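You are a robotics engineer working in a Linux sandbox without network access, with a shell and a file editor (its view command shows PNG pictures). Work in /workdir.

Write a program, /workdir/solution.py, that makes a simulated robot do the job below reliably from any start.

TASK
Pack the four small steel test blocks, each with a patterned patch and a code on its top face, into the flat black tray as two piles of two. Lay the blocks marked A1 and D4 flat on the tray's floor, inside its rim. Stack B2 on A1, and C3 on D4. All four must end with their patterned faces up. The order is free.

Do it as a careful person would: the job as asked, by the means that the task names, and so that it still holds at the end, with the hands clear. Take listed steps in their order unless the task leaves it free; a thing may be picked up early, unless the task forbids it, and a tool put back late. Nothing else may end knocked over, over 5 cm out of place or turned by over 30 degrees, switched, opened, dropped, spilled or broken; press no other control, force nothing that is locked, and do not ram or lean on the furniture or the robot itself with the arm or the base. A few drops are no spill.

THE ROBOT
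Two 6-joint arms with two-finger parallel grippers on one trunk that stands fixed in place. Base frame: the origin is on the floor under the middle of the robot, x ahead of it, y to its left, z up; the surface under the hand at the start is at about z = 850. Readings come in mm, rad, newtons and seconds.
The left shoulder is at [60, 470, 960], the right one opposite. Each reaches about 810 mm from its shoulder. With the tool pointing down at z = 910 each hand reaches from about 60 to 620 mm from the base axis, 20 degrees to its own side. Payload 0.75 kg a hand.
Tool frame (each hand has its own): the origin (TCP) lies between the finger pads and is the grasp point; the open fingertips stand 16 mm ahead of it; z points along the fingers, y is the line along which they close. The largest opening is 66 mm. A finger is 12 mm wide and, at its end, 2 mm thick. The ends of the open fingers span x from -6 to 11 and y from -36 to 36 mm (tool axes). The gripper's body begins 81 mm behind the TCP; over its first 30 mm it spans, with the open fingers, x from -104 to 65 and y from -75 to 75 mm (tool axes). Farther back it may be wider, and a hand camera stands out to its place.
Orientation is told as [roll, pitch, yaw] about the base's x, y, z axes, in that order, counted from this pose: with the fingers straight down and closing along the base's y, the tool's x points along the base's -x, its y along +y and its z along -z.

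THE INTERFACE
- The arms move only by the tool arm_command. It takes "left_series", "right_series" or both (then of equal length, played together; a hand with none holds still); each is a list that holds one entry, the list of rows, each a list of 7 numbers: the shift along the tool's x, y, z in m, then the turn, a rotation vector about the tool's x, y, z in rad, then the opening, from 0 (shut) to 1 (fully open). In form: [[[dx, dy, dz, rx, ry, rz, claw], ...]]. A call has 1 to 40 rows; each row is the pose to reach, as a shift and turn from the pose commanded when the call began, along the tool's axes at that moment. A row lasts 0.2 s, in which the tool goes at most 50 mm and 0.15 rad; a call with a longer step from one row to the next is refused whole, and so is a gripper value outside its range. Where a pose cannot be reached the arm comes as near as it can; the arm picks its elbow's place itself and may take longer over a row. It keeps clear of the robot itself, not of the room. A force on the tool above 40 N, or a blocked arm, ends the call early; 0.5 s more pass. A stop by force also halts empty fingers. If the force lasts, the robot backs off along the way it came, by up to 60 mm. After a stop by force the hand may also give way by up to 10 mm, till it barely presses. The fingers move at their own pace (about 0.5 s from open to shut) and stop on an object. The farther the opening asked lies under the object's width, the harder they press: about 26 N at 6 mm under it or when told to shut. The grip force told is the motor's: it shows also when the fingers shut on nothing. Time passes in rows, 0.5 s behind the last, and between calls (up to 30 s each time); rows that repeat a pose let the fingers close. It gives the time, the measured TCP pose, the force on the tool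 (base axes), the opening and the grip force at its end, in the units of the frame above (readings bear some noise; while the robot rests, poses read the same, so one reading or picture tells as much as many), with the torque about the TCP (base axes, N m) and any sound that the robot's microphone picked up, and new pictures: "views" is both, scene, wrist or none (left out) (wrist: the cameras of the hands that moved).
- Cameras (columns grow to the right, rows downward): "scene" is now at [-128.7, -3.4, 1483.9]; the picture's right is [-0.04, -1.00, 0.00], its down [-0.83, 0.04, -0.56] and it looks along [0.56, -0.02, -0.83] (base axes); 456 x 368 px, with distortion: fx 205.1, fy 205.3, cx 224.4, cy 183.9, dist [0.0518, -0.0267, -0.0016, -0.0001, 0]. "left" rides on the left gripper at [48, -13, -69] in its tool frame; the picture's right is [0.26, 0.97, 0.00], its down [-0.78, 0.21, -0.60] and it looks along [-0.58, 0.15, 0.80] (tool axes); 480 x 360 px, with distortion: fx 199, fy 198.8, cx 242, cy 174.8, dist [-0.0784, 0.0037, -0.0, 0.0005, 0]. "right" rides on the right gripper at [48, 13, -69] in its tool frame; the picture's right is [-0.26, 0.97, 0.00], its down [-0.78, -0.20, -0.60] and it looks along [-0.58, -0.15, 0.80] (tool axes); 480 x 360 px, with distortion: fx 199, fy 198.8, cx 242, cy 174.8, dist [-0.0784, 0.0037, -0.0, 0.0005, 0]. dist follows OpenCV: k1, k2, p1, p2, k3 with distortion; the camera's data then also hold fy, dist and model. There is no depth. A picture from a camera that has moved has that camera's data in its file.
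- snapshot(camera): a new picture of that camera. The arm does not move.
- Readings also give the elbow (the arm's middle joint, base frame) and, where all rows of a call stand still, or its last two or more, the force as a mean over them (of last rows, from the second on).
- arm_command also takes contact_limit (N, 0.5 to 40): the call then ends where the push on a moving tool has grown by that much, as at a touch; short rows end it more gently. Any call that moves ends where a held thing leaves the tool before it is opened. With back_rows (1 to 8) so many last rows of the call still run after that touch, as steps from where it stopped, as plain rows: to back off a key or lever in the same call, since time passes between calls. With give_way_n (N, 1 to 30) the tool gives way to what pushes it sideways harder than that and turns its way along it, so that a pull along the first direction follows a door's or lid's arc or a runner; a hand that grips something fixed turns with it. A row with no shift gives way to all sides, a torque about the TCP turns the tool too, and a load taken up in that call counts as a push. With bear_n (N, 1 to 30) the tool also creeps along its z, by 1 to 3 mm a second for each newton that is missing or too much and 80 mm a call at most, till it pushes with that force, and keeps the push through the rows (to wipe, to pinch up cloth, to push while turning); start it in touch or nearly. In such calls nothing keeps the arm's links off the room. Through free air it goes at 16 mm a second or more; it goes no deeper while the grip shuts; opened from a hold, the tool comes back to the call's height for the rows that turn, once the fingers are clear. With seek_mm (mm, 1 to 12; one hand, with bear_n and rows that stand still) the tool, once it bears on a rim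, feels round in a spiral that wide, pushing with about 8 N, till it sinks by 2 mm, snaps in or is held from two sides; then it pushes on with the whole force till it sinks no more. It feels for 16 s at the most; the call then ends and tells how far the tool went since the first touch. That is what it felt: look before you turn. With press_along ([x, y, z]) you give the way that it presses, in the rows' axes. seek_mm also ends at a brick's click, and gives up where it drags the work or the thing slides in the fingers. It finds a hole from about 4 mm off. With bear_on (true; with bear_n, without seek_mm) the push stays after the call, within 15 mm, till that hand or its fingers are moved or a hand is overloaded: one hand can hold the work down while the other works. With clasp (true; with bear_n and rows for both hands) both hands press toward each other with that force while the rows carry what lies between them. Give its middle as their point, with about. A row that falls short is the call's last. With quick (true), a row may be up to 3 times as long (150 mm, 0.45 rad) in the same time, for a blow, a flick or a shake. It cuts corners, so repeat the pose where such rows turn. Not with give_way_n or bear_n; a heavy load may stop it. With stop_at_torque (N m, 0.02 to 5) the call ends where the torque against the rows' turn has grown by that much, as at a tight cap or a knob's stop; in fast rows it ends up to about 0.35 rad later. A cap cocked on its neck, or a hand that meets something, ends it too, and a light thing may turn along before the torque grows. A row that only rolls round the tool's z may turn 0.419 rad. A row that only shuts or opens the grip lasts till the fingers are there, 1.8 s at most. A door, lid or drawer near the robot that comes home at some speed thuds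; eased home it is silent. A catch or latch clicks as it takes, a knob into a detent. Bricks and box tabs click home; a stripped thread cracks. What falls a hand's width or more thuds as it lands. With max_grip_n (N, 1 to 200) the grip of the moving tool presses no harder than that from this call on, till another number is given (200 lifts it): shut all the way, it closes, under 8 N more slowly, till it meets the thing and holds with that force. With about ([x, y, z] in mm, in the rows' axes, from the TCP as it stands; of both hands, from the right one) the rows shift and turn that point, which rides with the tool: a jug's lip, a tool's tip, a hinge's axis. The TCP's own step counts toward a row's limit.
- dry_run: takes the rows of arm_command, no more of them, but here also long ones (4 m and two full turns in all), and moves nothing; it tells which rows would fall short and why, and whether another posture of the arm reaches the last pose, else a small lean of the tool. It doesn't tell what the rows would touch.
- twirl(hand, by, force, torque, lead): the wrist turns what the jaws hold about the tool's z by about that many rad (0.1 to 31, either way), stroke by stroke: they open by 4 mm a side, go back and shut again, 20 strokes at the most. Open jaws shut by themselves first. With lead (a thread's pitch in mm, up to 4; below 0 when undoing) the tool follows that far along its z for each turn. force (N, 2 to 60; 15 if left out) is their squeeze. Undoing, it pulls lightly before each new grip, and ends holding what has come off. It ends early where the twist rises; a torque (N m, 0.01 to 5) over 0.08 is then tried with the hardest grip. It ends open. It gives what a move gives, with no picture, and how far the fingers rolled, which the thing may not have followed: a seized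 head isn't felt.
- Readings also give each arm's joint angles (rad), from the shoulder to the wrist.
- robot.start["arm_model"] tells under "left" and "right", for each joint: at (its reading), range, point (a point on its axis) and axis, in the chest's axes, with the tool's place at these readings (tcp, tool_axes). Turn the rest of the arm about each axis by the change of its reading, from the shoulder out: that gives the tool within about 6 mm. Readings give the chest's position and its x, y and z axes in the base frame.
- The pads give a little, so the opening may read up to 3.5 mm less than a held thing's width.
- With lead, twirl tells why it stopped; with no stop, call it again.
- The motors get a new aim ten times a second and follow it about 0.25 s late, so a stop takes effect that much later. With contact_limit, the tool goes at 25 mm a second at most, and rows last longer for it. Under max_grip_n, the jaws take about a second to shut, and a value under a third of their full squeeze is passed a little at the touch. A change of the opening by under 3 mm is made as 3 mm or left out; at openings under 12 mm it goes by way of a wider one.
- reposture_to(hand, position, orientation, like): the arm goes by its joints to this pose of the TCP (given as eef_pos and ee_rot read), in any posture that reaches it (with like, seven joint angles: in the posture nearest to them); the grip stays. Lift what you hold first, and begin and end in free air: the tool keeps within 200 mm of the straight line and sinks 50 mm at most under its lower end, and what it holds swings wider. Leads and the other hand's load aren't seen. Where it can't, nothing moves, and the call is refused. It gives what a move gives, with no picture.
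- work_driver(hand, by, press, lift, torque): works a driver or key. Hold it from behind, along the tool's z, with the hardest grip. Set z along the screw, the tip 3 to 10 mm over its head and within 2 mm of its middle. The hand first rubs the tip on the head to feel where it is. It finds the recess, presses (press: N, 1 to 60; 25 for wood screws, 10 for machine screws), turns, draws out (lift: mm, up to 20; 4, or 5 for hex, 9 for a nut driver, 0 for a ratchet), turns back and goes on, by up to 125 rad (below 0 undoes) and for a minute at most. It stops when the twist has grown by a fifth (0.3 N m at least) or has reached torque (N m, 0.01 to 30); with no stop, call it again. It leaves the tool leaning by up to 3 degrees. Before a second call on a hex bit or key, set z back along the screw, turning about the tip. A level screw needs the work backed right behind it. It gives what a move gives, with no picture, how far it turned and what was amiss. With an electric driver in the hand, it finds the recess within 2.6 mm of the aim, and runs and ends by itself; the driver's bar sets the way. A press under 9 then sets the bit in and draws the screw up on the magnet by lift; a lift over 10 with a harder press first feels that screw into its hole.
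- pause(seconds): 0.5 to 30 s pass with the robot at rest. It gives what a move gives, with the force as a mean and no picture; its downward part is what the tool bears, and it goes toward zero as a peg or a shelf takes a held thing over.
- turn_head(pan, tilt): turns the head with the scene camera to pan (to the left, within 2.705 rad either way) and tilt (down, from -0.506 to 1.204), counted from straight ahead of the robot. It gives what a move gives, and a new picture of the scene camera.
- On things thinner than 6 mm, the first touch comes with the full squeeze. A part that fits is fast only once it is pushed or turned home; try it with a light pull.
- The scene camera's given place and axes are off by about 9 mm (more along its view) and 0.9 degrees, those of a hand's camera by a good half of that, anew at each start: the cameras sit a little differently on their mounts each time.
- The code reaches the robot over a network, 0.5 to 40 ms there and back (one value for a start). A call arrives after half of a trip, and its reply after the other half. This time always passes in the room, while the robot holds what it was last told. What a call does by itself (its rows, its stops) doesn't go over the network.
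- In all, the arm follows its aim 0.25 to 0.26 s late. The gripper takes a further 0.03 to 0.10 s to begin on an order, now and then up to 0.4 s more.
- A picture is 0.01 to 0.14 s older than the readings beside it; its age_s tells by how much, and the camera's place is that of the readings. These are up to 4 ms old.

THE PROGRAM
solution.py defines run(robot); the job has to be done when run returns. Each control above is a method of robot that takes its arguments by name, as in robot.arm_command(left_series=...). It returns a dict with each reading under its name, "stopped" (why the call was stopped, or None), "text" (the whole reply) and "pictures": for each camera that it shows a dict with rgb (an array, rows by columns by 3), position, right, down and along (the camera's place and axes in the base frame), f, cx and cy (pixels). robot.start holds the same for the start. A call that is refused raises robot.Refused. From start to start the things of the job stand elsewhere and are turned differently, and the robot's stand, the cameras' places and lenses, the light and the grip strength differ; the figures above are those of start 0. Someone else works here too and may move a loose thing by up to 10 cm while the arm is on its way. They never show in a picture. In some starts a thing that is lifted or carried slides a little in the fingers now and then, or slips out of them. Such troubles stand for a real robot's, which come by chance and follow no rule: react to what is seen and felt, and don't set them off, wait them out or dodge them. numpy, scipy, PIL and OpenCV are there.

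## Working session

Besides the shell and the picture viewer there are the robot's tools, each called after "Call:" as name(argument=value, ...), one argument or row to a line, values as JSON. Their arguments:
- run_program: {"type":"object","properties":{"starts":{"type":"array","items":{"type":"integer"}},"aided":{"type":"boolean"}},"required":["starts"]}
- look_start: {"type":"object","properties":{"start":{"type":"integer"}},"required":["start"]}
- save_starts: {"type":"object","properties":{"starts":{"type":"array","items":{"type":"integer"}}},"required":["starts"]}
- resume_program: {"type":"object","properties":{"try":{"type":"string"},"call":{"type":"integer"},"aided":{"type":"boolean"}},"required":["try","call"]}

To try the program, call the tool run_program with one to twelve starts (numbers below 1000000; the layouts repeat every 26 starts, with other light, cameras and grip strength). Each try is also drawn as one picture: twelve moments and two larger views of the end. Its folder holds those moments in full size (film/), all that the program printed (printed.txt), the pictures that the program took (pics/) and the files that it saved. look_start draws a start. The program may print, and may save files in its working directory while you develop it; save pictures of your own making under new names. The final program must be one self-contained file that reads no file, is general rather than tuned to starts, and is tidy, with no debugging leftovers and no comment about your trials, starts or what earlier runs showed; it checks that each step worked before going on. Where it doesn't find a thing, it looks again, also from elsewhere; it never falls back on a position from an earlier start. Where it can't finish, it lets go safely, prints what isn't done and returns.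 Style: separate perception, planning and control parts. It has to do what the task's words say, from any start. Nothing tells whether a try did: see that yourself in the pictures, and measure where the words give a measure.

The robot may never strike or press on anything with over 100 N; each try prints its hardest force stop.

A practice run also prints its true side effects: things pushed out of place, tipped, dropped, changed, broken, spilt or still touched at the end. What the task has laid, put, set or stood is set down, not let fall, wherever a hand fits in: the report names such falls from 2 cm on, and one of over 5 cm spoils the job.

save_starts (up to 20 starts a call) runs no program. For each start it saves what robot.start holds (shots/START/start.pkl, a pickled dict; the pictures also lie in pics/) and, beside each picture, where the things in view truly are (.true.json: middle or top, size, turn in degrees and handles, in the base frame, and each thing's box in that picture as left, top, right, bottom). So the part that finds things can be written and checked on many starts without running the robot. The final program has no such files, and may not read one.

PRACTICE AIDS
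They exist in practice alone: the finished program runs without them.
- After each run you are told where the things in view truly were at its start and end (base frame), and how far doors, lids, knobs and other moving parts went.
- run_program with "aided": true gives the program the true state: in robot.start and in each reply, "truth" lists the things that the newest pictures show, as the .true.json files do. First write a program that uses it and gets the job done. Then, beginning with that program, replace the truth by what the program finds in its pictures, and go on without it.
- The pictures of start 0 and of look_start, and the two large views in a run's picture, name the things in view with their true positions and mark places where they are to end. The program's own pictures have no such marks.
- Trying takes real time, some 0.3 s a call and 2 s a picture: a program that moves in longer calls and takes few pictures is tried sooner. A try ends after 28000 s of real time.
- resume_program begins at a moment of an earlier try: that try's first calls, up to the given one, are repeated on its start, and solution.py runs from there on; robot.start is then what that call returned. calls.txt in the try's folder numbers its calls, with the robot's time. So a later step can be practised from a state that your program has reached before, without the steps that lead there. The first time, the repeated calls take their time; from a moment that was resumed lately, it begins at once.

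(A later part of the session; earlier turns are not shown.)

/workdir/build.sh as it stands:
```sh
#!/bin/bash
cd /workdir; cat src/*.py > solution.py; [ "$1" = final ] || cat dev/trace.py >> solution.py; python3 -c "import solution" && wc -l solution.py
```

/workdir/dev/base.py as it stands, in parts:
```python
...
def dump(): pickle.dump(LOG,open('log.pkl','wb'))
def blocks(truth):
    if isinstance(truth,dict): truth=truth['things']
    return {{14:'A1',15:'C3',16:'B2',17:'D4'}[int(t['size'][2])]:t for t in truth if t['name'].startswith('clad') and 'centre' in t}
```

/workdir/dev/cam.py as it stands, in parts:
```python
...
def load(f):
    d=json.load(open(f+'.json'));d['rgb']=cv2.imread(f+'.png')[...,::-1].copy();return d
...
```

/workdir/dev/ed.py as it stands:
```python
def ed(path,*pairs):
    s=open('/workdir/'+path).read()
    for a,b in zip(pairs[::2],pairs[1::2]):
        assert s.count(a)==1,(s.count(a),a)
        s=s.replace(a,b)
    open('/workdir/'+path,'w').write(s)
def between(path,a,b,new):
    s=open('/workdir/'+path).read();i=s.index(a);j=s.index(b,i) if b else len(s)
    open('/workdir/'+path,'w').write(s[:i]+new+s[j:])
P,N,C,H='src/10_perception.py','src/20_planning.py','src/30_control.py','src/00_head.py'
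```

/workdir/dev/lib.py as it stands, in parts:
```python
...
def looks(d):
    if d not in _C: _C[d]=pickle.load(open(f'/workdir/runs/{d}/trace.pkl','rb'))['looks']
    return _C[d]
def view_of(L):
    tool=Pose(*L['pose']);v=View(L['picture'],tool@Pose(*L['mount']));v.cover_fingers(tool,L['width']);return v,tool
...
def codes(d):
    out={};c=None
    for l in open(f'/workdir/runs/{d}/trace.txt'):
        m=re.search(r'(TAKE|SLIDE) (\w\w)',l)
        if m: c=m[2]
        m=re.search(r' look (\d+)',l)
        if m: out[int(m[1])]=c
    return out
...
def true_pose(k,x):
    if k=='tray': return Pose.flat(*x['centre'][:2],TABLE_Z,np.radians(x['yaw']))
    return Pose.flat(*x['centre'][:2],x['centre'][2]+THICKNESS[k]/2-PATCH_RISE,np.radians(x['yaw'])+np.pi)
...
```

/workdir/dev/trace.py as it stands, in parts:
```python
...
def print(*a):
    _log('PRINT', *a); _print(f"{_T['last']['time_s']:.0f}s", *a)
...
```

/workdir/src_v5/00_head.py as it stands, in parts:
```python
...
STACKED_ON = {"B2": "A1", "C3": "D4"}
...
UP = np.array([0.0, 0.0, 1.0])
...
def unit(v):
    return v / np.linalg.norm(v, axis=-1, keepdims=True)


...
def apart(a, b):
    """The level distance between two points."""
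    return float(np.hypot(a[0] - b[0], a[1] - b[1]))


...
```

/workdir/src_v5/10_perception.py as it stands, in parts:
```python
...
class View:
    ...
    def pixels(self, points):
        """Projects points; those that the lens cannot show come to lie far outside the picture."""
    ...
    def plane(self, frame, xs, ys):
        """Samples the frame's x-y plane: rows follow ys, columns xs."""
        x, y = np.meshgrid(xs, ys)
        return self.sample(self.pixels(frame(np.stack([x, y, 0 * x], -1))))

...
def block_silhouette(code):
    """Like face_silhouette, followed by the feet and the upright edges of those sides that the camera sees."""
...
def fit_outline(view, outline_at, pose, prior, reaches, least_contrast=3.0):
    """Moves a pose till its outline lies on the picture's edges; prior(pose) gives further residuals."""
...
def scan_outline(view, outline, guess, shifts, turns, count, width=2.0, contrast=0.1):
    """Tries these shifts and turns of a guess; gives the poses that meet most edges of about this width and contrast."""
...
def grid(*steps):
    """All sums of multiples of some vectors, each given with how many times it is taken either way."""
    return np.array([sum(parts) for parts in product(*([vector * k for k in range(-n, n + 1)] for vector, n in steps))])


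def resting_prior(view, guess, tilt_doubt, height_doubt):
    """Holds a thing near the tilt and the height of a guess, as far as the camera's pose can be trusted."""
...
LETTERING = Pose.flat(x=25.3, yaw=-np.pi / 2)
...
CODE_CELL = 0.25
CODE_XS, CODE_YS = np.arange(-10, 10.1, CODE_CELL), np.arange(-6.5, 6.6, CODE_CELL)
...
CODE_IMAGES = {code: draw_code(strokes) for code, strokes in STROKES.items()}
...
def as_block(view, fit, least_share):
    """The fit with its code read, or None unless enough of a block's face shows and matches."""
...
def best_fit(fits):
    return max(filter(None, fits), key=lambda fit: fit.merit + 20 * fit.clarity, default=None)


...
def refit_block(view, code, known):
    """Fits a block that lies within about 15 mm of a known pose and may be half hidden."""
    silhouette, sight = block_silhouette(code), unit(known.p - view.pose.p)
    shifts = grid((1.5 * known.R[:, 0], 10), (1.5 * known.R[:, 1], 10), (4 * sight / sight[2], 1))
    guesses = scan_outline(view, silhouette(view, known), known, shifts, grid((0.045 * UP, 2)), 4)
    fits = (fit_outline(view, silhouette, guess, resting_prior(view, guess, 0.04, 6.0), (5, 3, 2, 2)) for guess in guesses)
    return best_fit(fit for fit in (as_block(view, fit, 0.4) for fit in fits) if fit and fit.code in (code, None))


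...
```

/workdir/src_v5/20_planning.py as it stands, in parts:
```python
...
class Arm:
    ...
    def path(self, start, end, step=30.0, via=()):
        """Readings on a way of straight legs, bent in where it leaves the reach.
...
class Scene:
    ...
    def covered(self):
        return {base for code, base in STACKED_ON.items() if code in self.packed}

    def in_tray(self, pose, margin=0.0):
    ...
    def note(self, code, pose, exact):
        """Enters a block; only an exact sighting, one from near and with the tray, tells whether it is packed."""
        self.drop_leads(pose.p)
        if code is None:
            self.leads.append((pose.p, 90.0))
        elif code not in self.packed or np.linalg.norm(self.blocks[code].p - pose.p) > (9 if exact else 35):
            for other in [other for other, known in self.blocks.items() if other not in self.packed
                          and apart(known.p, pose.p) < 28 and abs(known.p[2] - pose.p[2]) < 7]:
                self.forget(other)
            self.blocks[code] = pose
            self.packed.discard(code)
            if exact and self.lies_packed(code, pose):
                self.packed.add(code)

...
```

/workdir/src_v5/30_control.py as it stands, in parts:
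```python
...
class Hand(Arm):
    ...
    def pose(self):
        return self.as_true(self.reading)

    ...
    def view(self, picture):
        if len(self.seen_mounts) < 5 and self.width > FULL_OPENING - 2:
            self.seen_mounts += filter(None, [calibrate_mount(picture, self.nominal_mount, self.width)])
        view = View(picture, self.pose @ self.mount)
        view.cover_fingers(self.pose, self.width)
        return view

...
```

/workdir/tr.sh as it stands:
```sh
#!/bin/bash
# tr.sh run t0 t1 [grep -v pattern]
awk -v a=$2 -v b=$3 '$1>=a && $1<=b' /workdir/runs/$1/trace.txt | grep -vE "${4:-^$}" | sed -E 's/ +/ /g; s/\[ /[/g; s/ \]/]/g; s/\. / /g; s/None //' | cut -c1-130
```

```bash
cd /workdir; ./tr.sh 028_start35 199 237 "crept" | tail -42
```

```text
 199.3 PLACED C3 True off [0.5 0.3 1.1] y0.2 t1.8 ([362.0, -105.0, 878.0], -73.0, 0)
 199.3 TAKE B2 right lean 40 [446.7 43.8 864.5] y85.5 t0.0
 203.7 move r [441.8 -18.6 964.9] err [0.5 -2 -4.3] [-0.6 0.2 0.2] span 516 F 6 Fz 6
 204.4 look 27 r [442.8 -20.3 960.4] 
 204.4 block B2 [447.3 39.6 867.2] y83.5 t0.6 view 1.00 agr 0.92 r ([444.0, 40.0, 858.0], -95.0, 0)
 204.4 level by [-0.6 -0.2] -2.1 now [-1.9 0.7 0.1] -0.0
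 208.3 move r [444.9 14.8 918.9] err [-0.7 0.1 -1.7] [0.1 0.3 0.] span 524 F 19 Fz 0
 209.1 look 28 r [444.5 15.3 917.3] 
 209.1 block B2 [447.5 38.2 865.] y83.3 t0.2 view 1.00 agr 0.79 r ([444.0, 40.0, 858.0], -95.0, 0)
 209.1 level by [0.2 -0.] -0.5 now [-1.8 0.5 0.1] -0.6
 212.3 move r [446.9 33.7 882.1] err [-1.6 1.6 -1.] [0.1 -0.3 0.2] span 532 F 19 Fz 2
 213.2 move r [446.9 33.7 872.1] err [-2.1 0.9 -2.3] [0.1 -0 0.3] span 531 F 11 Fz 10
 214.0 move r [446.9 33.7 872.1] err [-1 0.1 -1.] [-0.1 0.4 0.1] span 532 F 14 Fz -2
 215.4 taken [446.8 33.6 872.3] 39.6 23.2 ([444.0, 40.0, 858.0], -95.0, 0)
 215.4 LINEUP B2 [433.5 -89.3 881.7] y105.8 t0.0
 217.0 move r L [446.8 33.6 904.1] err [1 0.8 -0.1] [-0.3 -0.1 0.2] span 538 F 11 Fz -11
 218.5 move r L [478.1 -81.6 907.1] err [0.7 0.3 -0.7] [-0.2 -0.6 0.2] span 533 F 22 Fz -2
 219.2 look 29 r [478.8 -81.4 906.7] 
 219.2 held [-1.2 -0.3 2.] [0.8 -0.7 0.8]
 219.2 refit A1 A1 [437.5 -87.2 868.7] y105.2 t0.2 view 0.79 agr 1.00 ([436.0, -88.0, 861.0], -73.0, 0)
 219.2 level by [-0 0.2] -3.1 now [-1.7 0.6 0.1] -3.7
 219.2 SET B2 final [437.4 -87.2 881.7] y105.2 t0.0 tool [439.1 -93.9 890.1]
 221.8 move r L [439.1 -93.9 910.1] err [0.8 0.4 -0.1] [-0.1 -0.2 0.1] span 498 F 24 Fz -6
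 222.7 move r L [439.1 -93.9 895.1] err [-1.2 0.1 -1.5] [0 -0 0.2] span 493 F 4 Fz 2
 223.5 move r Lo [439.1 -93.9 892.6] err [-1.4 -0.3 -2.6] [-0.1 0.2 0.2] span 493 F 3 Fz 1
 224.2 move r Lo [439.1 -93.9 890.1] err [-0.9 0.1 -1.1] [0.1 0 0.1] span 493 F 6 Fz 4
 224.9 move r Lo [439.1 -93.9 887.6] err [-0.8 0.3 1.3] [0.4 0.1 -0.] span 492 F 7 Fz 6
 225.6 move r Lo [439.1 -93.9 885.1] err [-0.5 0.6 3.7] [0.5 -0 -0.] span 492 F 7 Fz 6
 225.6 letgo at [438.6 -93.3 888.8]
 228.5 move r [444.9 -114.8 916.2] err [-0.9 -0.1 -1.1] [-0.1 0.3 0.4] span 493 F 8 Fz -6
 229.7 move r [458.3 -161 973.8] err [0.2 -0.3 0.5] [0.2 0.2 0.1] span 501 F 9 Fz -9
 230.4 look 30 r [458.7 -161.2 974.7] 
 230.4 block A1 [437.9 -88.5 880.7] y106.4 t0.5 view 1.00 agr 0.92 r ([436.0, -87.0, 861.0], -73.0, 0)
 230.4 tray [400.4 -96.3 849.5] y15.3 t0.6 view 0.71 agr 1.00 ([397.0, -97.0, 857.0], 17.0, 0)
 230.4 level by [0.6 -0.2] -0.0 now [-1.3 0.1 0.1] -3.7
 230.4 PLACED B2 False off ([434.0, -89.0, 876.0], -72.0, 0)
 236.2 move r [427.9 -96.8 1031.1] err [0.8 -0.2 -3.7] [0 0.1 -0.1] span 574 F 26 Fz -8
 236.9 look 31 r [428.7 -97 1028.1] 
 236.9 refit A1 ([436.0, -87.0, 861.0], -73.0, 0)
 236.9 block B2 [432.1 -89.1 876.5] y107.6 t0.6 view 1.00 agr 1.00 r ([434.0, -89.0, 876.0], -72.0, 0)
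 236.9 tray [393.6 -96.5 845.] y16.2 t1.3 view 0.56 agr 0.96 ([397.0, -97.0, 857.0], 17.0, 0)
 236.9 level by [-0.4 -1.2] 5.7 now [-2.5 -0.5 0.1] 2.0
```

```bash
cd /workdir/dev; cat lib.py | head -60; cat t21.py
```

```text
import sys,pickle,re,time;sys.path.insert(0,'/workdir')
for f in('00_head','10_perception','20_planning'): exec(open(f'/workdir/src/{f}.py').read())
np.set_printoptions(precision=1,suppress=True,linewidth=170)
_C={}
def looks(d):
    if d not in _C: _C[d]=pickle.load(open(f'/workdir/runs/{d}/trace.pkl','rb'))['looks']
    return _C[d]
def view_of(L):
    tool=Pose(*L['pose']);v=View(L['picture'],tool@Pose(*L['mount']));v.cover_fingers(tool,L['width']);return v,tool
def draw(im,v,f,sil):
    O=sil(v,f.pose)
    for u,m,iv in zip(v.pixels(f.pose(O.middle)),f.matched,f.in_view):
        if np.abs(u).max()<2000: cv2.circle(im,tuple(np.round(u).astype(int)),1,(0,255,0) if m else (0,0,255) if iv else (255,128,0),-1)
def codes(d):
    out={};c=None
    for l in open(f'/workdir/runs/{d}/trace.txt'):
        m=re.search(r'(TAKE|SLIDE) (\w\w)',l)
        if m: c=m[2]
        m=re.search(r' look (\d+)',l)
        if m: out[int(m[1])]=c
    return out
def nominal(code,held):
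    gs=[g for g in grips(Scene([Arm('left')]),code)]
    return min(gs,key=lambda g:np.linalg.norm(turn_vector(g.held.R@held.R.T))).held
def true_pose(k,x):
    if k=='tray': return Pose.flat(*x['centre'][:2],TABLE_Z,np.radians(x['yaw']))
    return Pose.flat(*x['centre'][:2],x['centre'][2]+THICKNESS[k]/2-PATCH_RISE,np.radians(x['yaw'])+np.pi)
def st(t,f):
    if not f: return '---'
    s=t.step_to(f.pose);return f"{s[:3]} {np.degrees(s[3:])} v{f.in_view.mean():.2f} a{f.agreement:.2f} {f.code or ''}"
def save(ims,c=3,path='/workdir/view/a.png'):
    c=min(c,len(ims))
    while len(ims)%c: ims.append(ims[0]*0)
    cv2.imwrite(path,np.vstack([np.hstack(ims[i:i+c]) for i in range(0,len(ims),c)]))
from lib import *
L=looks(sys.argv[1]);ims=[]
for n in map(int,sys.argv[2:]):
    l=L[n-1];im=cv2.cvtColor(l['picture']['rgb'],cv2.COLOR_RGB2BGR).copy()
    cv2.putText(im,str(n),(5,20),0,0.7,(0,255,255),2);ims.append(im)
save(ims)
```

```bash
cd /workdir/dev; cat > t41.py <<'E'
from lib import *
import glob,os
from multiprocessing import Pool
def scores_of(view,pose):
    frame = pose @ LETTERING
    image, seen = view.plane(frame, CODE_XS, CODE_YS)
    if not seen.all(): return None
    origin, right, up = view.pixels(frame([[0, 0, 0], [1, 0, 0], [0, 1, 0]]))
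    cpp = np.linalg.norm(np.linalg.pinv(np.stack([right - origin, up - origin], 1)), axis=1) / CODE_CELL
    if cpp.max()*CODE_CELL>3: return None
    detail=lambda p:p-cv2.GaussianBlur(p,(0,0),12)
    image,scores=detail(image),{}
    for (code, drawn), blur in product(CODE_IMAGES.items(), (0.9, 1.3, 1.9)):
        w,h=blur*cpp
        pat=detail(cv2.GaussianBlur(drawn,(0,0),w,sigmaY=h))[3:-3,3:-3]
        scores[code]=max(scores.get(code,-1),cv2.matchTemplate(image,pat,cv2.TM_CCOEFF_NORMED).max())
    return scores
def work(d):
    out=[]
    for L in looks(d):
        if 'held' in L: continue
        v,tool=view_of(L)
        T={k:true_pose(k,x) for k,x in L['truth'].items() if k!='tray' and x['tilt']<3}
        for k,p in T.items():
            if any(o!=k and apart(q.p,p.p)<40 and q.p[2]>p.p[2]+5 for o,q in T.items()): continue
            u=v.pixels(p.p)
            if not(0<u[0]<480 and 0<u[1]<360) or np.linalg.norm(p.p-v.pose.p)>300: continue
            sil=block_silhouette(k);sight=unit(p.p-v.pose.p)
            shifts = grid((1.5*p.R[:,0],8),(1.5*p.R[:,1],8),(4*sight/sight[2],2))
            gs=scan_outline(v,sil(v,p),p,shifts,grid((0.045*UP,0)),2)
            fs=[fit_outline(v,sil,g,resting_prior(v,g,0.04,6.0),(5,3,2,2)) for g in gs]
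            f=max(fs,key=lambda f:f.merit)
            if f.agreement<0.6: continue
            s=scores_of(v,f.pose)
            if s: out.append((d,L['n'],k,f.distance,s))
    return out
if __name__=='__main__':
    cv2.setNumThreads(1)
    ds=[os.path.basename(p) for pat in sys.argv[1:] for p in sorted(glob.glob('/workdir/runs/'+pat)) if os.path.exists(p+'/trace.pkl')]
    with Pool(2) as P: R=sum(P.map(work,ds,1),[])
    pickle.dump(R,open('/workdir/view/codes.pkl','wb'))
    print(len(R))
E
time OMP_NUM_THREADS=1 python3 t41.py '028*' '016*' '017*' '018*'; cat > t42.py <<'E'
import pickle,numpy as np
R=pickle.load(open('/workdir/view/codes.pkl','rb'))
from collections import Counter
c=Counter()
for d,n,k,dist,s in R:
    second,best=sorted(s,key=s.get)[-2:]
    clear=s[best]>.75 and 1-s[second]>1.6*(1-s[best])+.04
    kind='clear' if clear else 'doubt' if s[best]>.75 else 'illegible'
    c[(dist<250,kind,best==k)]+=1
    if (best!=k and kind!='illegible') or (d=='028_start35' and n==30): print(d,n,k,round(dist),{a:round(float(b),2) for a,b in s.items()})
for k in sorted(c): print(k,c[k])
E
python3 t42.py; python3 t21.py 028_start35 30
```

```text
1014
028_start27 11 B2 123 {'A1': 0.48, 'B2': 0.71, 'C3': 0.64, 'D4': 0.77}
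028_start33 18 B2 283 {'A1': 0.77, 'B2': 0.76, 'C3': 0.71, 'D4': 0.78}
028_start35 30 B2 207 {'A1': 0.77, 'B2': 0.87, 'C3': 0.79, 'D4': 0.82}
028_start35 30 C3 221 {'A1': 0.76, 'B2': 0.83, 'C3': 0.91, 'D4': 0.86}
028_start39 6 B2 233 {'A1': 0.66, 'B2': 0.68, 'C3': 0.67, 'D4': 0.83}
028_start44 8 B2 307 {'A1': 0.89, 'B2': 0.87, 'C3': 0.69, 'D4': 0.77}
028_start44 20 C3 300 {'A1': 0.87, 'B2': 0.88, 'C3': 0.87, 'D4': 0.89}
016_start14 23 D4 288 {'A1': 0.59, 'B2': 0.6, 'C3': 0.76, 'D4': 0.76}
017_start15 27 C3 258 {'A1': 0.69, 'B2': 0.72, 'C3': 0.75, 'D4': 0.78}
017_start22 31 B2 268 {'A1': 0.82, 'B2': 0.85, 'C3': 0.82, 'D4': 0.92}
017_start23 12 C3 293 {'A1': 0.8, 'B2': 0.84, 'C3': 0.76, 'D4': 0.82}
017_start23 13 B2 284 {'A1': 0.8, 'B2': 0.79, 'C3': 0.77, 'D4': 0.83}
017_start23 14 B2 240 {'A1': 0.77, 'B2': 0.75, 'C3': 0.69, 'D4': 0.75}
017_start25 13 B2 293 {'A1': 0.83, 'B2': 0.82, 'C3': 0.73, 'D4': 0.74}
018_start24 36 B2 295 {'A1': 0.84, 'B2': 0.82, 'C3': 0.76, 'D4': 0.74}
(np.False_, 'clear', True) 88
(np.False_, 'doubt', False) 10
(np.False_, 'doubt', True) 51
(np.False_, 'illegible', False) 1
(np.False_, 'illegible', True) 2
(np.True_, 'clear', False) 1
(np.True_, 'clear', True) 785
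(np.True_, 'doubt', False) 2
(np.True_, 'doubt', True) 69
(np.True_, 'illegible', False) 2
(np.True_, 'illegible', True) 3
real	1m56.512s
user	3m15.204s
sys	0m24.824s
```

View /workdir/view/a.png

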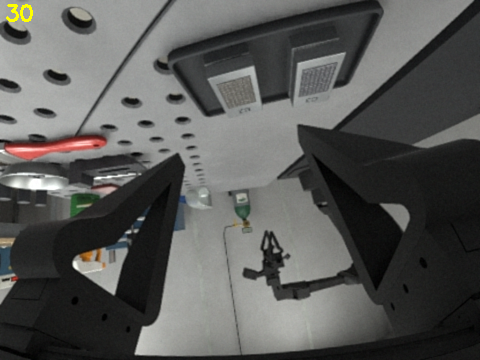

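```bash
cd /workdir; python3 - <<'E'
import sys;sys.path.insert(0,'dev')
from ed import *
ed(N,'''        return {base for code, base in STACKED_ON.items() if code in self.packed}
''','''        """The lower blocks that their upper ones hide."""
        return {base for code, base in STACKED_ON.items()
                if {code, base} <= self.blocks.keys() and apart(self.blocks[code].p, self.blocks[base].p) < 25}
''',
'''        if code is None:
            self.leads''','''        if code is None or code in self.covered():
            self.leads''')
ed(P,'''    return best_fit(fit for fit in (as_block(view, fit, 0.4) for fit in fits) if fit and fit.code in (code, None))
''','''    fits = filter(None, (as_block(view, fit, 0.4) for fit in fits))
    return best_fit(fit for fit in fits if (fit.code or fit.likely_code) in (code, None))
''')
E
./build.sh; for r in 26 27 29 32 33 39 44 46; do echo == $r; grep -E "DRAG|SLIDE|PLACED|PRINT|END" runs/028_start$r/trace.txt | sed -E 's/ +/ /g' | cut -c1-110; done
```

```text
1810 solution.py
== 26
 33.6 DRAG B2 skew 20 [614.4 -94.4 864.5] y160.8 t0.0 to [ 567.9 -267.9 864.5] y160.6 t0.0
 75.8 PLACED D4 True off [-0.5 1.8 -0.7] y-0.5 t1.4 ([321.0, -162.0, 862.0], 6.0, 0)
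 104.7 PLACED A1 True off [ 2.9 -2.5 -0.1] y-0.4 t1.0 ([314.0, -82.0, 861.0], -174.0, 0)
 138.0 PLACED B2 True off [ 1.6 1. -3.1] y-0.0 t4.8 ([312.0, -83.0, 876.0], 6.0, 0)
 167.6 PLACED C3 True off [-5.4 -2.5 -0.3] y0.3 t1.2 ([326.0, -158.0, 878.0], 7.0, 0)
 173.6 PRINT Done: B2 lies on A1 and C3 on D4, in the tray.
 178.9 END cpu 49 looks 25
== 27
 20.4 SLIDE B2 right hook lean 53 [-148.6 -71.7 -0. ] [ 680.7 -170.5 864.5] y-31.4 t0.0
 29.6 PRINT B2 is not where it was seen
 55.0 DRAG B2 skew 0 [ 672.6 -256.8 864.5] y-25.1 t0.0 to [ 543.8 -325.4 864.5] y-24.2 t0.0
 93.2 PLACED D4 True off [ 1.6 -0.2 -1.6] y0.0 t3.8 ([415.0, -268.0, 862.0], 84.0, 0)
 125.9 PLACED A1 True off [0.7 0.1 1.1] y-0.2 t0.8 ([335.0, -258.0, 861.0], 84.0, 0)
 160.4 PLACED B2 True off [-2.2 0.5 -0.4] y0.1 t0.7 ([334.0, -260.0, 876.0], -96.0, 0)
 166.4 PRINT C3 lies otherwise than planned for
 196.5 PLACED C3 True off [3.9 1.1 1.8] y-1.6 t1.3 ([414.0, -264.0, 878.0], -98.0, 0)
 202.2 PRINT Done: B2 lies on A1 and C3 on D4, in the tray.
 206.4 END cpu 63 looks 30
== 29
 50.7 PLACED D4 True off [-0.9 4.3 -0.4] y0.3 t1.8 ([371.0, -162.0, 862.0], 93.0, 0)
 66.1 PRINT a block slipped from the right hand
 88.1 PRINT a block slipped from the right hand
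 114.0 PRINT a block slipped from the right hand
 114.9 PRINT stopped in row 1 (right hand): the held thing left the tool; the commanded pose is now the measur
 139.2 PRINT a block slipped from the right hand
 172.6 PLACED B2 True off [-2.6 0.7 0.3] y0.4 t0.5 ([287.0, -170.0, 876.0], 86.0, 0)
 203.2 PLACED C3 True off [-1.5 -0.3 -0.4] y-0.1 t1.2 ([371.0, -160.0, 878.0], 93.0, 0)
 209.5 PRINT Done: B2 lies on A1 and C3 on D4, in the tray.
 214.3 END cpu 62 looks 31
== 32
 46.3 PLACED D4 True off [ 2. -2.1 -0.9] y-0.2 t1.3 ([331.0, -173.0, 862.0], 166.0, 0)
 51.2 PRINT A1 lies otherwise than planned for
 77.2 PLACED A1 True off [ 2.4 -0.2 -1.1] y-0.4 t1.9 ([350.0, -93.0, 861.0], 166.0, 0)
 107.0 PLACED C3 True off [ 0.9 0.4 -0.2] y0.3 t1.0 ([332.0, -173.0, 878.0], 167.0, 0)
 135.8 PLACED B2 True off [-0.3 1.3 0.7] y-0.4 t0.5 ([350.0, -94.0, 876.0], -14.0, 0)
 155.7 PRINT B2 lies otherwise than planned for
 161.3 PRINT Done: B2 lies on A1 and C3 on D4, in the tray.
 166.3 END cpu 46 looks 26
== 33
 64.8 PRINT a block slipped from the right hand
 98.0 PLACED D4 True off [ 0.6 -0.2 0.6] y-0.2 t0.8 ([321.0, -75.0, 862.0], -83.0, 0)
 134.3 PLACED A1 True off [-1.6 -0.7 2.1] y0.7 t0.9 ([402.0, -67.0, 861.0], -82.0, 0)
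 164.5 PLACED B2 True off [ 1.5 3.6 -0.2] y-1.0 t0.9 ([406.0, -68.0, 876.0], 97.0, 0)
 199.0 PLACED C3 True off [-0.8 -0.9 0.2] y0.4 t0.6 ([322.0, -75.0, 878.0], -82.0, 0)
 204.6 PRINT Done: B2 lies on A1 and C3 on D4, in the tray.
 210.6 END cpu 46 looks 30
== 39
 42.0 DRAG C3 skew 0 [ 661.9 -154.2 863.5] y-148.3 t0.0 to [ 533.3 -230.6 863.5] y-148.4 t0.0
 72.7 DRAG B2 skew 0 [560. -17.5 864.5] y11.0 t0.0 to [ 454.9 -125.4 864.5] y9.5 t0.0
 114.3 PLACED D4 True off [ 1.4 -1.6 -0.5] y-0.1 t1.1 ([317.0, -156.0, 862.0], 155.0, 0)
 148.0 PLACED A1 True off [ 1.8 1.6 -0.8] y0.6 t1.5 ([352.0, -80.0, 861.0], 155.0, 0)
 186.7 PLACED C3 True off [ 1.6 -1.7 -0.1] y0.1 t0.9 ([316.0, -154.0, 878.0], -25.0, 0)
 218.3 PLACED B2 True off [-0.8 -0.8 0.5] y-0.6 t0.8 ([352.0, -81.0, 876.0], 155.0, 0)
 224.3 PRINT Done: B2 lies on A1 and C3 on D4, in the tray.
 229.0 END cpu 71 looks 29
== 44
 36.4 SLIDE C3 right hook lean 52 [-141. -111.9 -0. ] [596.8 -43.9 863.5] y99.2 t0.0
 47.4 PRINT C3 is not where it was seen
 52.5 SLIDE C3 right press lean 55 [-36. -26.9 -0. ] [653.1 -26.5 863.5] y89.5 t0.0
 81.2 SLIDE C3 right hook lean 55 [-166.8 -67.7 -0. ] [615.2 -50.3 863.5] y84.7 t0.0
 144.9 PLACED A1 True off [2.4 3. 0.8] y-0.2 t1.6 ([377.0, 2.0, 861.0], 99.0, 0)
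 183.4 PLACED D4 True off [ 1.9 -0.8 1. ] y-0.0 t0.4 ([452.0, 14.0, 862.0], 99.0, 0)
 212.1 PLACED C3 True off [ 1.1 -3.8 -0.4] y0.2 t0.8 ([455.0, 15.0, 878.0], -81.0, 0)
 247.0 PLACED B2 True off [ 0.7 1.5 -0. ] y0.4 t1.4 ([378.0, 1.0, 876.0], 99.0, 0)
 252.5 PRINT Done: B2 lies on A1 and C3 on D4, in the tray.
 258.2 END cpu 80 looks 33
== 46
 56.9 SLIDE C3 right hook lean 41 [-73.2 -75.3 -0. ] [ 627.2 -131.8 863.5] y148.3 t0.0
 116.8 PLACED D4 True off [-0.1 1.8 -0.7] y0.3 t3.9 ([377.0, -83.0, 862.0], 127.0, 0)
 156.7 PLACED A1 True off [-0.8 1.4 0.6] y-0.9 t1.1 ([439.0, -37.0, 861.0], -54.0, 0)
 195.6 PLACED C3 True off [2.3 0.5 2.5] y0.5 t1.1 ([378.0, -84.0, 878.0], 128.0, 0)
 218.7 PRINT a block slipped from the left hand
 255.4 PLACED B2 True off [-1. -0.6 1.2] y-0.2 t1.0 ([441.0, -39.0, 876.0], -54.0, 0)
 264.9 PRINT Done: B2 lies on A1 and C3 on D4, in the tray.
 270.2 END cpu 63 looks 39
```

```bash
cd /workdir; ./tr.sh 028_start29 50 145 "crept|level|  move . \[" | cut -c1-120; echo; ./tr.sh 028_start32 135 160 "crept|move"
```

```text
 50.0 move r [371.3 -165.4 982.7] err [1.5 -0.8 0.3] [-0.2 0.1 -0.4] span 490 F 10 Fz -9
 50.7 look 9 r [372.6 -166.5 984.1] 
 50.7 block D4 [370.2 -166.2 869.9] y-89.0 t1.1 view 1.00 agr 1.00 r ([371.0, -162.0, 862.0], 93.0, 0)
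 50.7 tray [325.9 -167.8 851.9] y0.6 t0.7 view 0.79 agr 0.97 ([327.0, -165.0, 857.0], 3.0, 0)
 50.7 PLACED D4 True off [-0.9 4.3 -0.4] y0.3 t1.8 ([371.0, -162.0, 862.0], 93.0, 0)
 50.7 TAKE A1 right lean 5 [299.9 -2.7 862.5] y63.3 t0.0
 54.1 move r [297.4 -7.6 960.7] err [0.3 -0.6 -5.2] [-0.7 0.2 -0.1] span 547 F 22 Fz -4
 54.9 look 10 r [298.1 -7.1 955.6] 
 54.9 block A1 [298.5 -16 859.7] y62.6 t0.6 view 1.00 agr 1.00 r ([298.0, -11.0, 857.0], -115.0, 0)
 54.9 block B2 [494.6 -51.8 854.1] y-106.5 t0.5 view 0.58 agr 0.86 r ([487.0, -39.0, 858.0], 75.0, 0)
 54.9 tray [320.2 -167.6 848.3] y1.6 t0.8 view 0.23 agr 1.00 ([327.0, -165.0, 857.0], 3.0, 0)
 57.6 move r [299.4 -16.7 901.] err [-0.3 -1.4 -2.2] [-0.2 -0.1 0.3] span 519 F 7 Fz 5
 58.3 look 11 r [298.7 -18.4 897.8] 
 58.3 block A1 [299.9 -16.6 863.1] y62.3 t0.9 view 1.00 agr 0.96 r ([298.0, -11.0, 857.0], -115.0, 0)
 60.4 move r [301 -15 881.1] err [0.3 -0.2 0.2] [-0.1 0.3 0.] span 516 F 6 Fz 5
 61.1 move r [301 -15 871.1] err [0.7 -0.7 -0.8] [-0.1 -0.5 -0.] span 512 F 7 Fz 6
 62.1 taken [301.2 -15.2 869.5] 39.7 25.5 ([298.0, -11.0, 857.0], -115.0, 0)
 62.1 LINEUP A1 [285.9 -166.7 865.5] y90.6 t0.0
 63.6 move r L [301.3 -15.2 903.1] err [0.6 -0.7 -0.2] [-0.1 -0.2 0.1] span 520 F 13 Fz -13
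 66.1 move r [278 -176.2 903.1] err [2 1.7 4.8] [0.8 -0.7 0.2] span 384 F 1 Fz 1
 66.1 PRINT a block slipped from the right hand
 67.3 move r [279.6 -178 942.7] err [-0.5 0.1 3.] [0.3 -0.3 -0.1] span 396 F 10 Fz -9
 68.4 move r [279.1 -177.9 945.7] err [1.3 -1 0.3] [-0.2 -0.3 -0.4] span 396 F 9 Fz -8
 70.1 move r [280 -174.5 1000.] err [-0.3 0.3 1.6] [0.5 -0.4 0.1] span 441 F 15 Fz -6
 70.8 look 12 r [279.7 -174 1001.8] 
 70.8 block A1 [283.3 -162.9 866.7] y92.3 t1.6 view 1.00 agr 1.00 r ([283.0, -157.0, 861.0], -85.0, 0)
 70.8 tray [329.9 -173 849.4] y0.6 t1.5 view 0.75 agr 1.00 ([327.0, -165.0, 857.0], 3.0, 0)
 70.8 TAKE A1 right lean 0 [286.9 -163.3 866.] y92.3 t2.0
 76.6 move r [284.9 -157.1 963.8] err [0.5 1.1 0.7] [0.1 -0.2 0.2] span 445 F 14 Fz -1
 77.3 look 13 r [285.5 -155.8 964.4] 
 77.3 block A1 [285.9 -162.9 866.3] y92.2 t2.2 view 1.00 agr 1.00 r ([283.0, -157.0, 861.0], -85.0, 0)
 77.3 block D4 [374.2 -171.8 871.5] y-89.3 t1.6 view 1.00 agr 1.00 r ([371.0, -162.0, 862.0], 93.0, 0)
 77.3 tray [329.5 -173.4 852.5] y0.4 t1.7 view 0.77 agr 0.95 ([327.0, -165.0, 857.0], 3.0, 0)
 80.3 move r [283 -158 903.] err [-0.1 1.3 1.3] [0.1 -0.4 -0.2] span 416 F 6 Fz 6
 81.0 look 14 r [282.8 -156.7 903.7] 
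 81.0 block A1 [283.4 -162.1 865.3] y91.9 t0.2 view 1.00 agr 1.00 r ([283.0, -157.0, 861.0], -85.0, 0)
 81.0 block D4 [372.1 -171.6 868.5] y-89.9 t0.5 view 0.75 agr 1.00 r ([371.0, -162.0, 862.0], 93.0, 0)
 81.0 tray [326.6 -172.7 850.5] y0.0 t0.5 view 0.56 agr 1.00 ([327.0, -165.0, 857.0], 3.0, 0)
 83.8 move r [283 -158.6 883.1] err [0.2 1.8 1.8] [0 -0.1 0.3] span 409 F 7 Fz 6
 84.7 move r [283 -158.6 873.1] err [-0.1 0.6 -1.] [0.4 -0.1 -0.2] span 404 F 6 Fz 6
 86.1 taken [282.9 -158.6 871.] 39.7 25.4 ([283.0, -157.0, 861.0], -85.0, 0)
 86.1 LINEUP A1 [293.9 -173.9 865.5] y90.6 t0.0
 88.1 move r [282.9 -158.5 902.4] err [2.5 1.6 7.5] [1 -0.7 -0.] span 415 F 3 Fz -0
 88.1 PRINT a block slipped from the right hand
 89.2 move r [284.9 -157.5 944.9] err [-0 -0.9 2.1] [0.4 -0.4 -0.2] span 427 F 9 Fz -9
 90.4 move r [284.9 -158.4 947.] err [0.2 0 2.7] [-0.1 -0 -0.] span 429 F 9 Fz -9
 92.2 move r [285.4 -156.9 1000.] err [-0.8 -0.1 2.1] [0.3 0 -0.1] span 459 F 9 Fz -9
 92.9 look 15 r [284.5 -156.8 1002.4] 
 92.9 block A1 [284.4 -160.9 864.3] y91.4 t0.5 view 1.00 agr 1.00 r ([286.0, -157.0, 861.0], -86.0, 0)
 92.9 block D4 [370.1 -170.1 866.6] y-89.3 t0.2 view 0.85 agr 0.98 r ([371.0, -162.0, 862.0], 93.0, 0)
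 92.9 tray [324.5 -171.3 848.4] y0.5 t0.9 view 0.75 agr 1.00 ([327.0, -165.0, 857.0], 3.0, 0)
 92.9 TAKE A1 right lean 0 [286.4 -160.3 865.4] y91.4 t0.7
 99.3 move r [285.1 -156.6 963.2] err [0.3 -0.3 0.4] [0.2 -0.1 -0.2] span 441 F 7 Fz 7
 100.0 look 16 r [285.3 -157 963.4] 
 100.0 block A1 [286.5 -160.7 866.] y91.3 t0.8 view 1.00 agr 1.00 r ([286.0, -157.0, 861.0], -86.0, 0)
 100.0 block D4 [372.4 -170 869.1] y-89.3 t1.0 view 0.98 agr 1.00 r ([371.0, -162.0, 862.0], 93.0, 0)
 100.0 tray [327.2 -171.3 851.1] y0.4 t0.5 view 0.73 agr 0.97 ([327.0, -165.0, 857.0], 3.0, 0)
 102.8 move r [285.4 -157.6 903.2] err [-1.1 0.9 -1.1] [0.1 0.2 0.3] span 417 F 6 Fz 6
 103.5 look 17 r [284.4 -156.4 901.4] 
 103.5 block A1 [285.9 -161.1 865.6] y91.1 t0.3 view 1.00 agr 1.00 r ([286.0, -157.0, 861.0], -86.0, 0)
 103.5 block D4 [371.8 -170.9 868.7] y-89.8 t0.2 view 0.71 agr 1.00 r ([371.0, -162.0, 862.0], 93.0, 0)
 103.5 tray [326.6 -172 850.6] y0.1 t0.3 view 0.52 agr 1.00 ([327.0, -165.0, 857.0], 3.0, 0)
 106.7 move r [285.8 -157.8 883.1] err [-1.4 1.3 0.7] [0.1 -0.1 0.1] span 410 F 7 Fz 6
 107.4 move r [285.8 -157.8 873.1] err [0.3 -0.2 -0.2] [0.1 -0.2 0.1] span 407 F 7 Fz 7
 108.8 taken [286.3 -158 872.2] 39.7 25.1 ([286.0, -157.0, 861.0], -86.0, 0)
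 108.8 LINEUP A1 [286.7 -171 865.5] y90.5 t0.0
 110.2 move r L [286.2 -157.9 902.6] err [1 1.5 2.2] [0.5 -0.4 0.] span 417 F 13 Fz -12
 111.0 move r L [278.8 -177.7 902.4] err [-0.6 2 1.2] [0.4 -0.2 0.3] span 397 F 17 Fz -5
 111.7 look 18 r [277.9 -176.4 903.2] 
 111.7 held [-0.1 -0.1 -1.] [0.5 -0.3 0.4]
 111.7 refit D4 D4 [372.7 -171.2 867.6] y-89.4 t0.7 view 0.56 agr 0.96 ([371.0, -162.0, 862.0], 93.0, 0)
 111.7 tray [327.2 -172.4 849.8] y0.0 t0.1 view 0.54 agr 1.00 ([327.0, -165.0, 857.0], 3.0, 0)
 111.7 SET A1 final [288.2 -172.9 865.5] y90.3 t0.0 tool [288.1 -169.7 872.4]
 114.0 move r [288.1 -169.7 895.4] err [1.2 0.9 4.] [0.7 -0.2 0.2] span 406 F 12 Fz 2
 114.0 PRINT a block slipped from the right hand
 114.9 move r [289.5 -169 934.4] err [0.6 1.3 -34.7] [0.1 -0.1 0.] span 407 F 1 Fz -0
 114.9 PRINT stopped in row 1 (right hand): the held thing left the tool; the commanded pose is now the measured one
 116.0 move r [290.2 -168 934.7] err [0.1 -1.2 -0.3] [-0.2 -0.1 -0.2] span 419 F 10 Fz -10
 116.8 move r [290.3 -169.2 935.] err [-0 0.1 2.5] [0.2 -0.2 -0.1] span 420 F 9 Fz -7
 118.8 move r [289.3 -168.8 1000.] err [-1.7 0.2 0.6] [0.2 0.1 -0.2] span 450 F 9 Fz -8
 119.5 look 19 r [288.1 -168.5 1001.3] 
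 119.5 block A1 [284.4 -179.1 866.3] y83.9 t2.4 view 1.00 agr 1.00 r ([286.0, -173.0, 861.0], -94.0, 0)
 119.5 block D4 [370.5 -171.1 866.8] y-88.9 t0.5 view 0.88 agr 0.98 r ([371.0, -162.0, 862.0], 93.0, 0)
 119.5 tray [324.7 -172.6 849.1] y0.5 t1.0 view 0.90 agr 1.00 ([327.0, -165.0, 857.0], 3.0, 0)
 119.5 TAKE B2 right lean 20 [488.2 -52.2 864.5] y-106.5 t0.0
 126.4 move r [479.2 -82.4 956.9] err [-1.9 -0.6 -0.6] [-0.2 0.4 0.2] span 550 F 22 Fz -5
 127.1 look 20 r [477.8 -82.6 956.6] 
 127.1 block B2 [489.4 -42.5 863.5] y-106.4 t0.6 view 1.00 agr 0.96 r ([487.0, -39.0, 858.0], 75.0, 0)
 130.1 move r [485.5 -53.7 900.5] err [1.1 -1 -0.8] [-0.1 0.3 0.1] span 556 F 23 Fz -0
 130.8 look 21 r [486.5 -53.2 900.] 
 130.8 block B2 [488.5 -43.1 865.9] y-106.5 t0.4 view 1.00 agr 0.94 r ([487.0, -39.0, 858.0], 75.0, 0)
 133.1 move r [488.6 -43.9 882.4] err [-2 0.7 0.5] [0.3 0.2 -0.] span 559 F 22 Fz 0
 133.9 move r [488.6 -43.9 872.4] err [-1.6 -0.6 -2.] [-0.1 0.3 0.] span 558 F 10 Fz 7
 134.6 move r [488.6 -43.9 872.4] err [-0.9 -0.6 -1.9] [-0.3 0.4 0.1] span 559 F 23 Fz 0
 135.5 move r [488.6 -43.9 872.4] err [-0.9 -1.1 -2.] [-0.5 0.2 0.1] span 559 F 27 Fz -2
 136.9 taken [487.2 -46.2 870.2] 39.7 24.9 ([486.0, -39.0, 858.0], 75.0, 0)
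 136.9 LINEUP B2 [286.6 -179.2 882.6] y-96.1 t0.0
 139.2 move r [487.2 -46.2 904.4] err [2.8 0.3 9.3] [0.5 -0.6 -0.3] span 564 F 8 Fz 2
 139.2 PRINT a block slipped from the right hand
 140.3 move r [486.2 -57.7 946.4] err [-0.7 -0.7 -1.5] [-0.5 0.3 -0.2] span 564 F 19 Fz -4
 141.4 move r [485.5 -58.4 944.8] err [0.6 -1.2 1.7] [0 -0.1 0.1] span 564 F 25 Fz 1
 143.0 move r [464.6 -70.9 995.7] err [-0.3 1.3 1.3] [0.1 -0.5 0.2] span 573 F 9 Fz -9
 143.7 look 22 r [464.1 -70 997.5] 
 143.7 block B2 [491.4 -47.1 861.4] y-102.3 t0.3 view 1.00 agr 1.00 r ([489.0, -41.0, 858.0], 79.0, 0)
 143.7 TAKE B2 right lean 20 [492 -47.7 864.5] y-102.3 t0.0

 135.8 look 22 r [276.9 -66.1 973.] 
 135.8 block B2 [352.7 -79.7 879.6] y167.3 t0.3 view 1.00 agr 1.00 r ([350.0, -94.0, 876.0], -14.0, 0)
 135.8 tray [341.9 -116.6 848.5] y78.1 t0.4 view 0.62 agr 1.00 ([339.0, -132.0, 857.0], 77.0, 0)
 135.8 level by [-0.1 -0.4] 1.0 now [3.8 2.2 -0.2] -6.5
 135.8 PLACED B2 True off [-0.3 1.3 0.7] y-0.4 t0.5 ([350.0, -94.0, 876.0], -14.0, 0)
 142.3 look 23 r [341.9 -116.6 988.8] 
 142.3 refit B2 ([350.0, -94.0, 876.0], -14.0, 0)
 142.3 block B2 [352.4 -96.9 870.9] y165.5 t3.3 view 1.00 agr 1.00 r ([350.0, -94.0, 876.0], -14.0, 0)
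 142.3 block C3 [334.5 -176.4 875.7] y-13.1 t1.3 view 0.85 agr 1.00 r ([332.0, -173.0, 878.0], 167.0, 0)
 146.9 look 24 r [342.9 -116.5 1000.5] 
 146.9 refit B2 ([350.0, -94.0, 876.0], -14.0, 0)
 146.9 block B2 [352 -97.9 871.5] y165.4 t4.4 view 1.00 agr 1.00 r ([350.0, -94.0, 876.0], -14.0, 0)
 146.9 block C3 [334.2 -177.1 875.2] y-13.2 t3.9 view 0.90 agr 1.00 r ([332.0, -173.0, 878.0], 167.0, 0)
 146.9 tray [342.9 -140.2 834.7] y76.5 t3.5 view 0.46 agr 0.86 ([339.0, -132.0, 857.0], 77.0, 0)
 146.9 level by [2.2 -2.7] 15.9 now [3 -1.2 -0.1] 9.4
 146.9 TAKE B2 right lean 0 [358 -93 888.8] y165.4 t2.9
 155.7 look 25 r [358.9 -91.2 984.] 
 155.7 refit A1 ([350.0, -93.0, 861.0], 166.0, 0)
 155.7 block B2 [357.3 -91.7 888.2] y165.4 t2.4 view 1.00 agr 0.96 r ([350.0, -94.0, 876.0], -14.0, 0)
 155.7 tray [347.6 -129.2 856.9] y76.4 t2.1 view 0.81 agr 0.92 ([339.0, -132.0, 857.0], 77.0, 0)
 155.7 level by [0.2 2.1] -7.2 now [4.8 -0.1 -0.1] 2.2
 155.7 PRINT B2 lies otherwise than planned for
```

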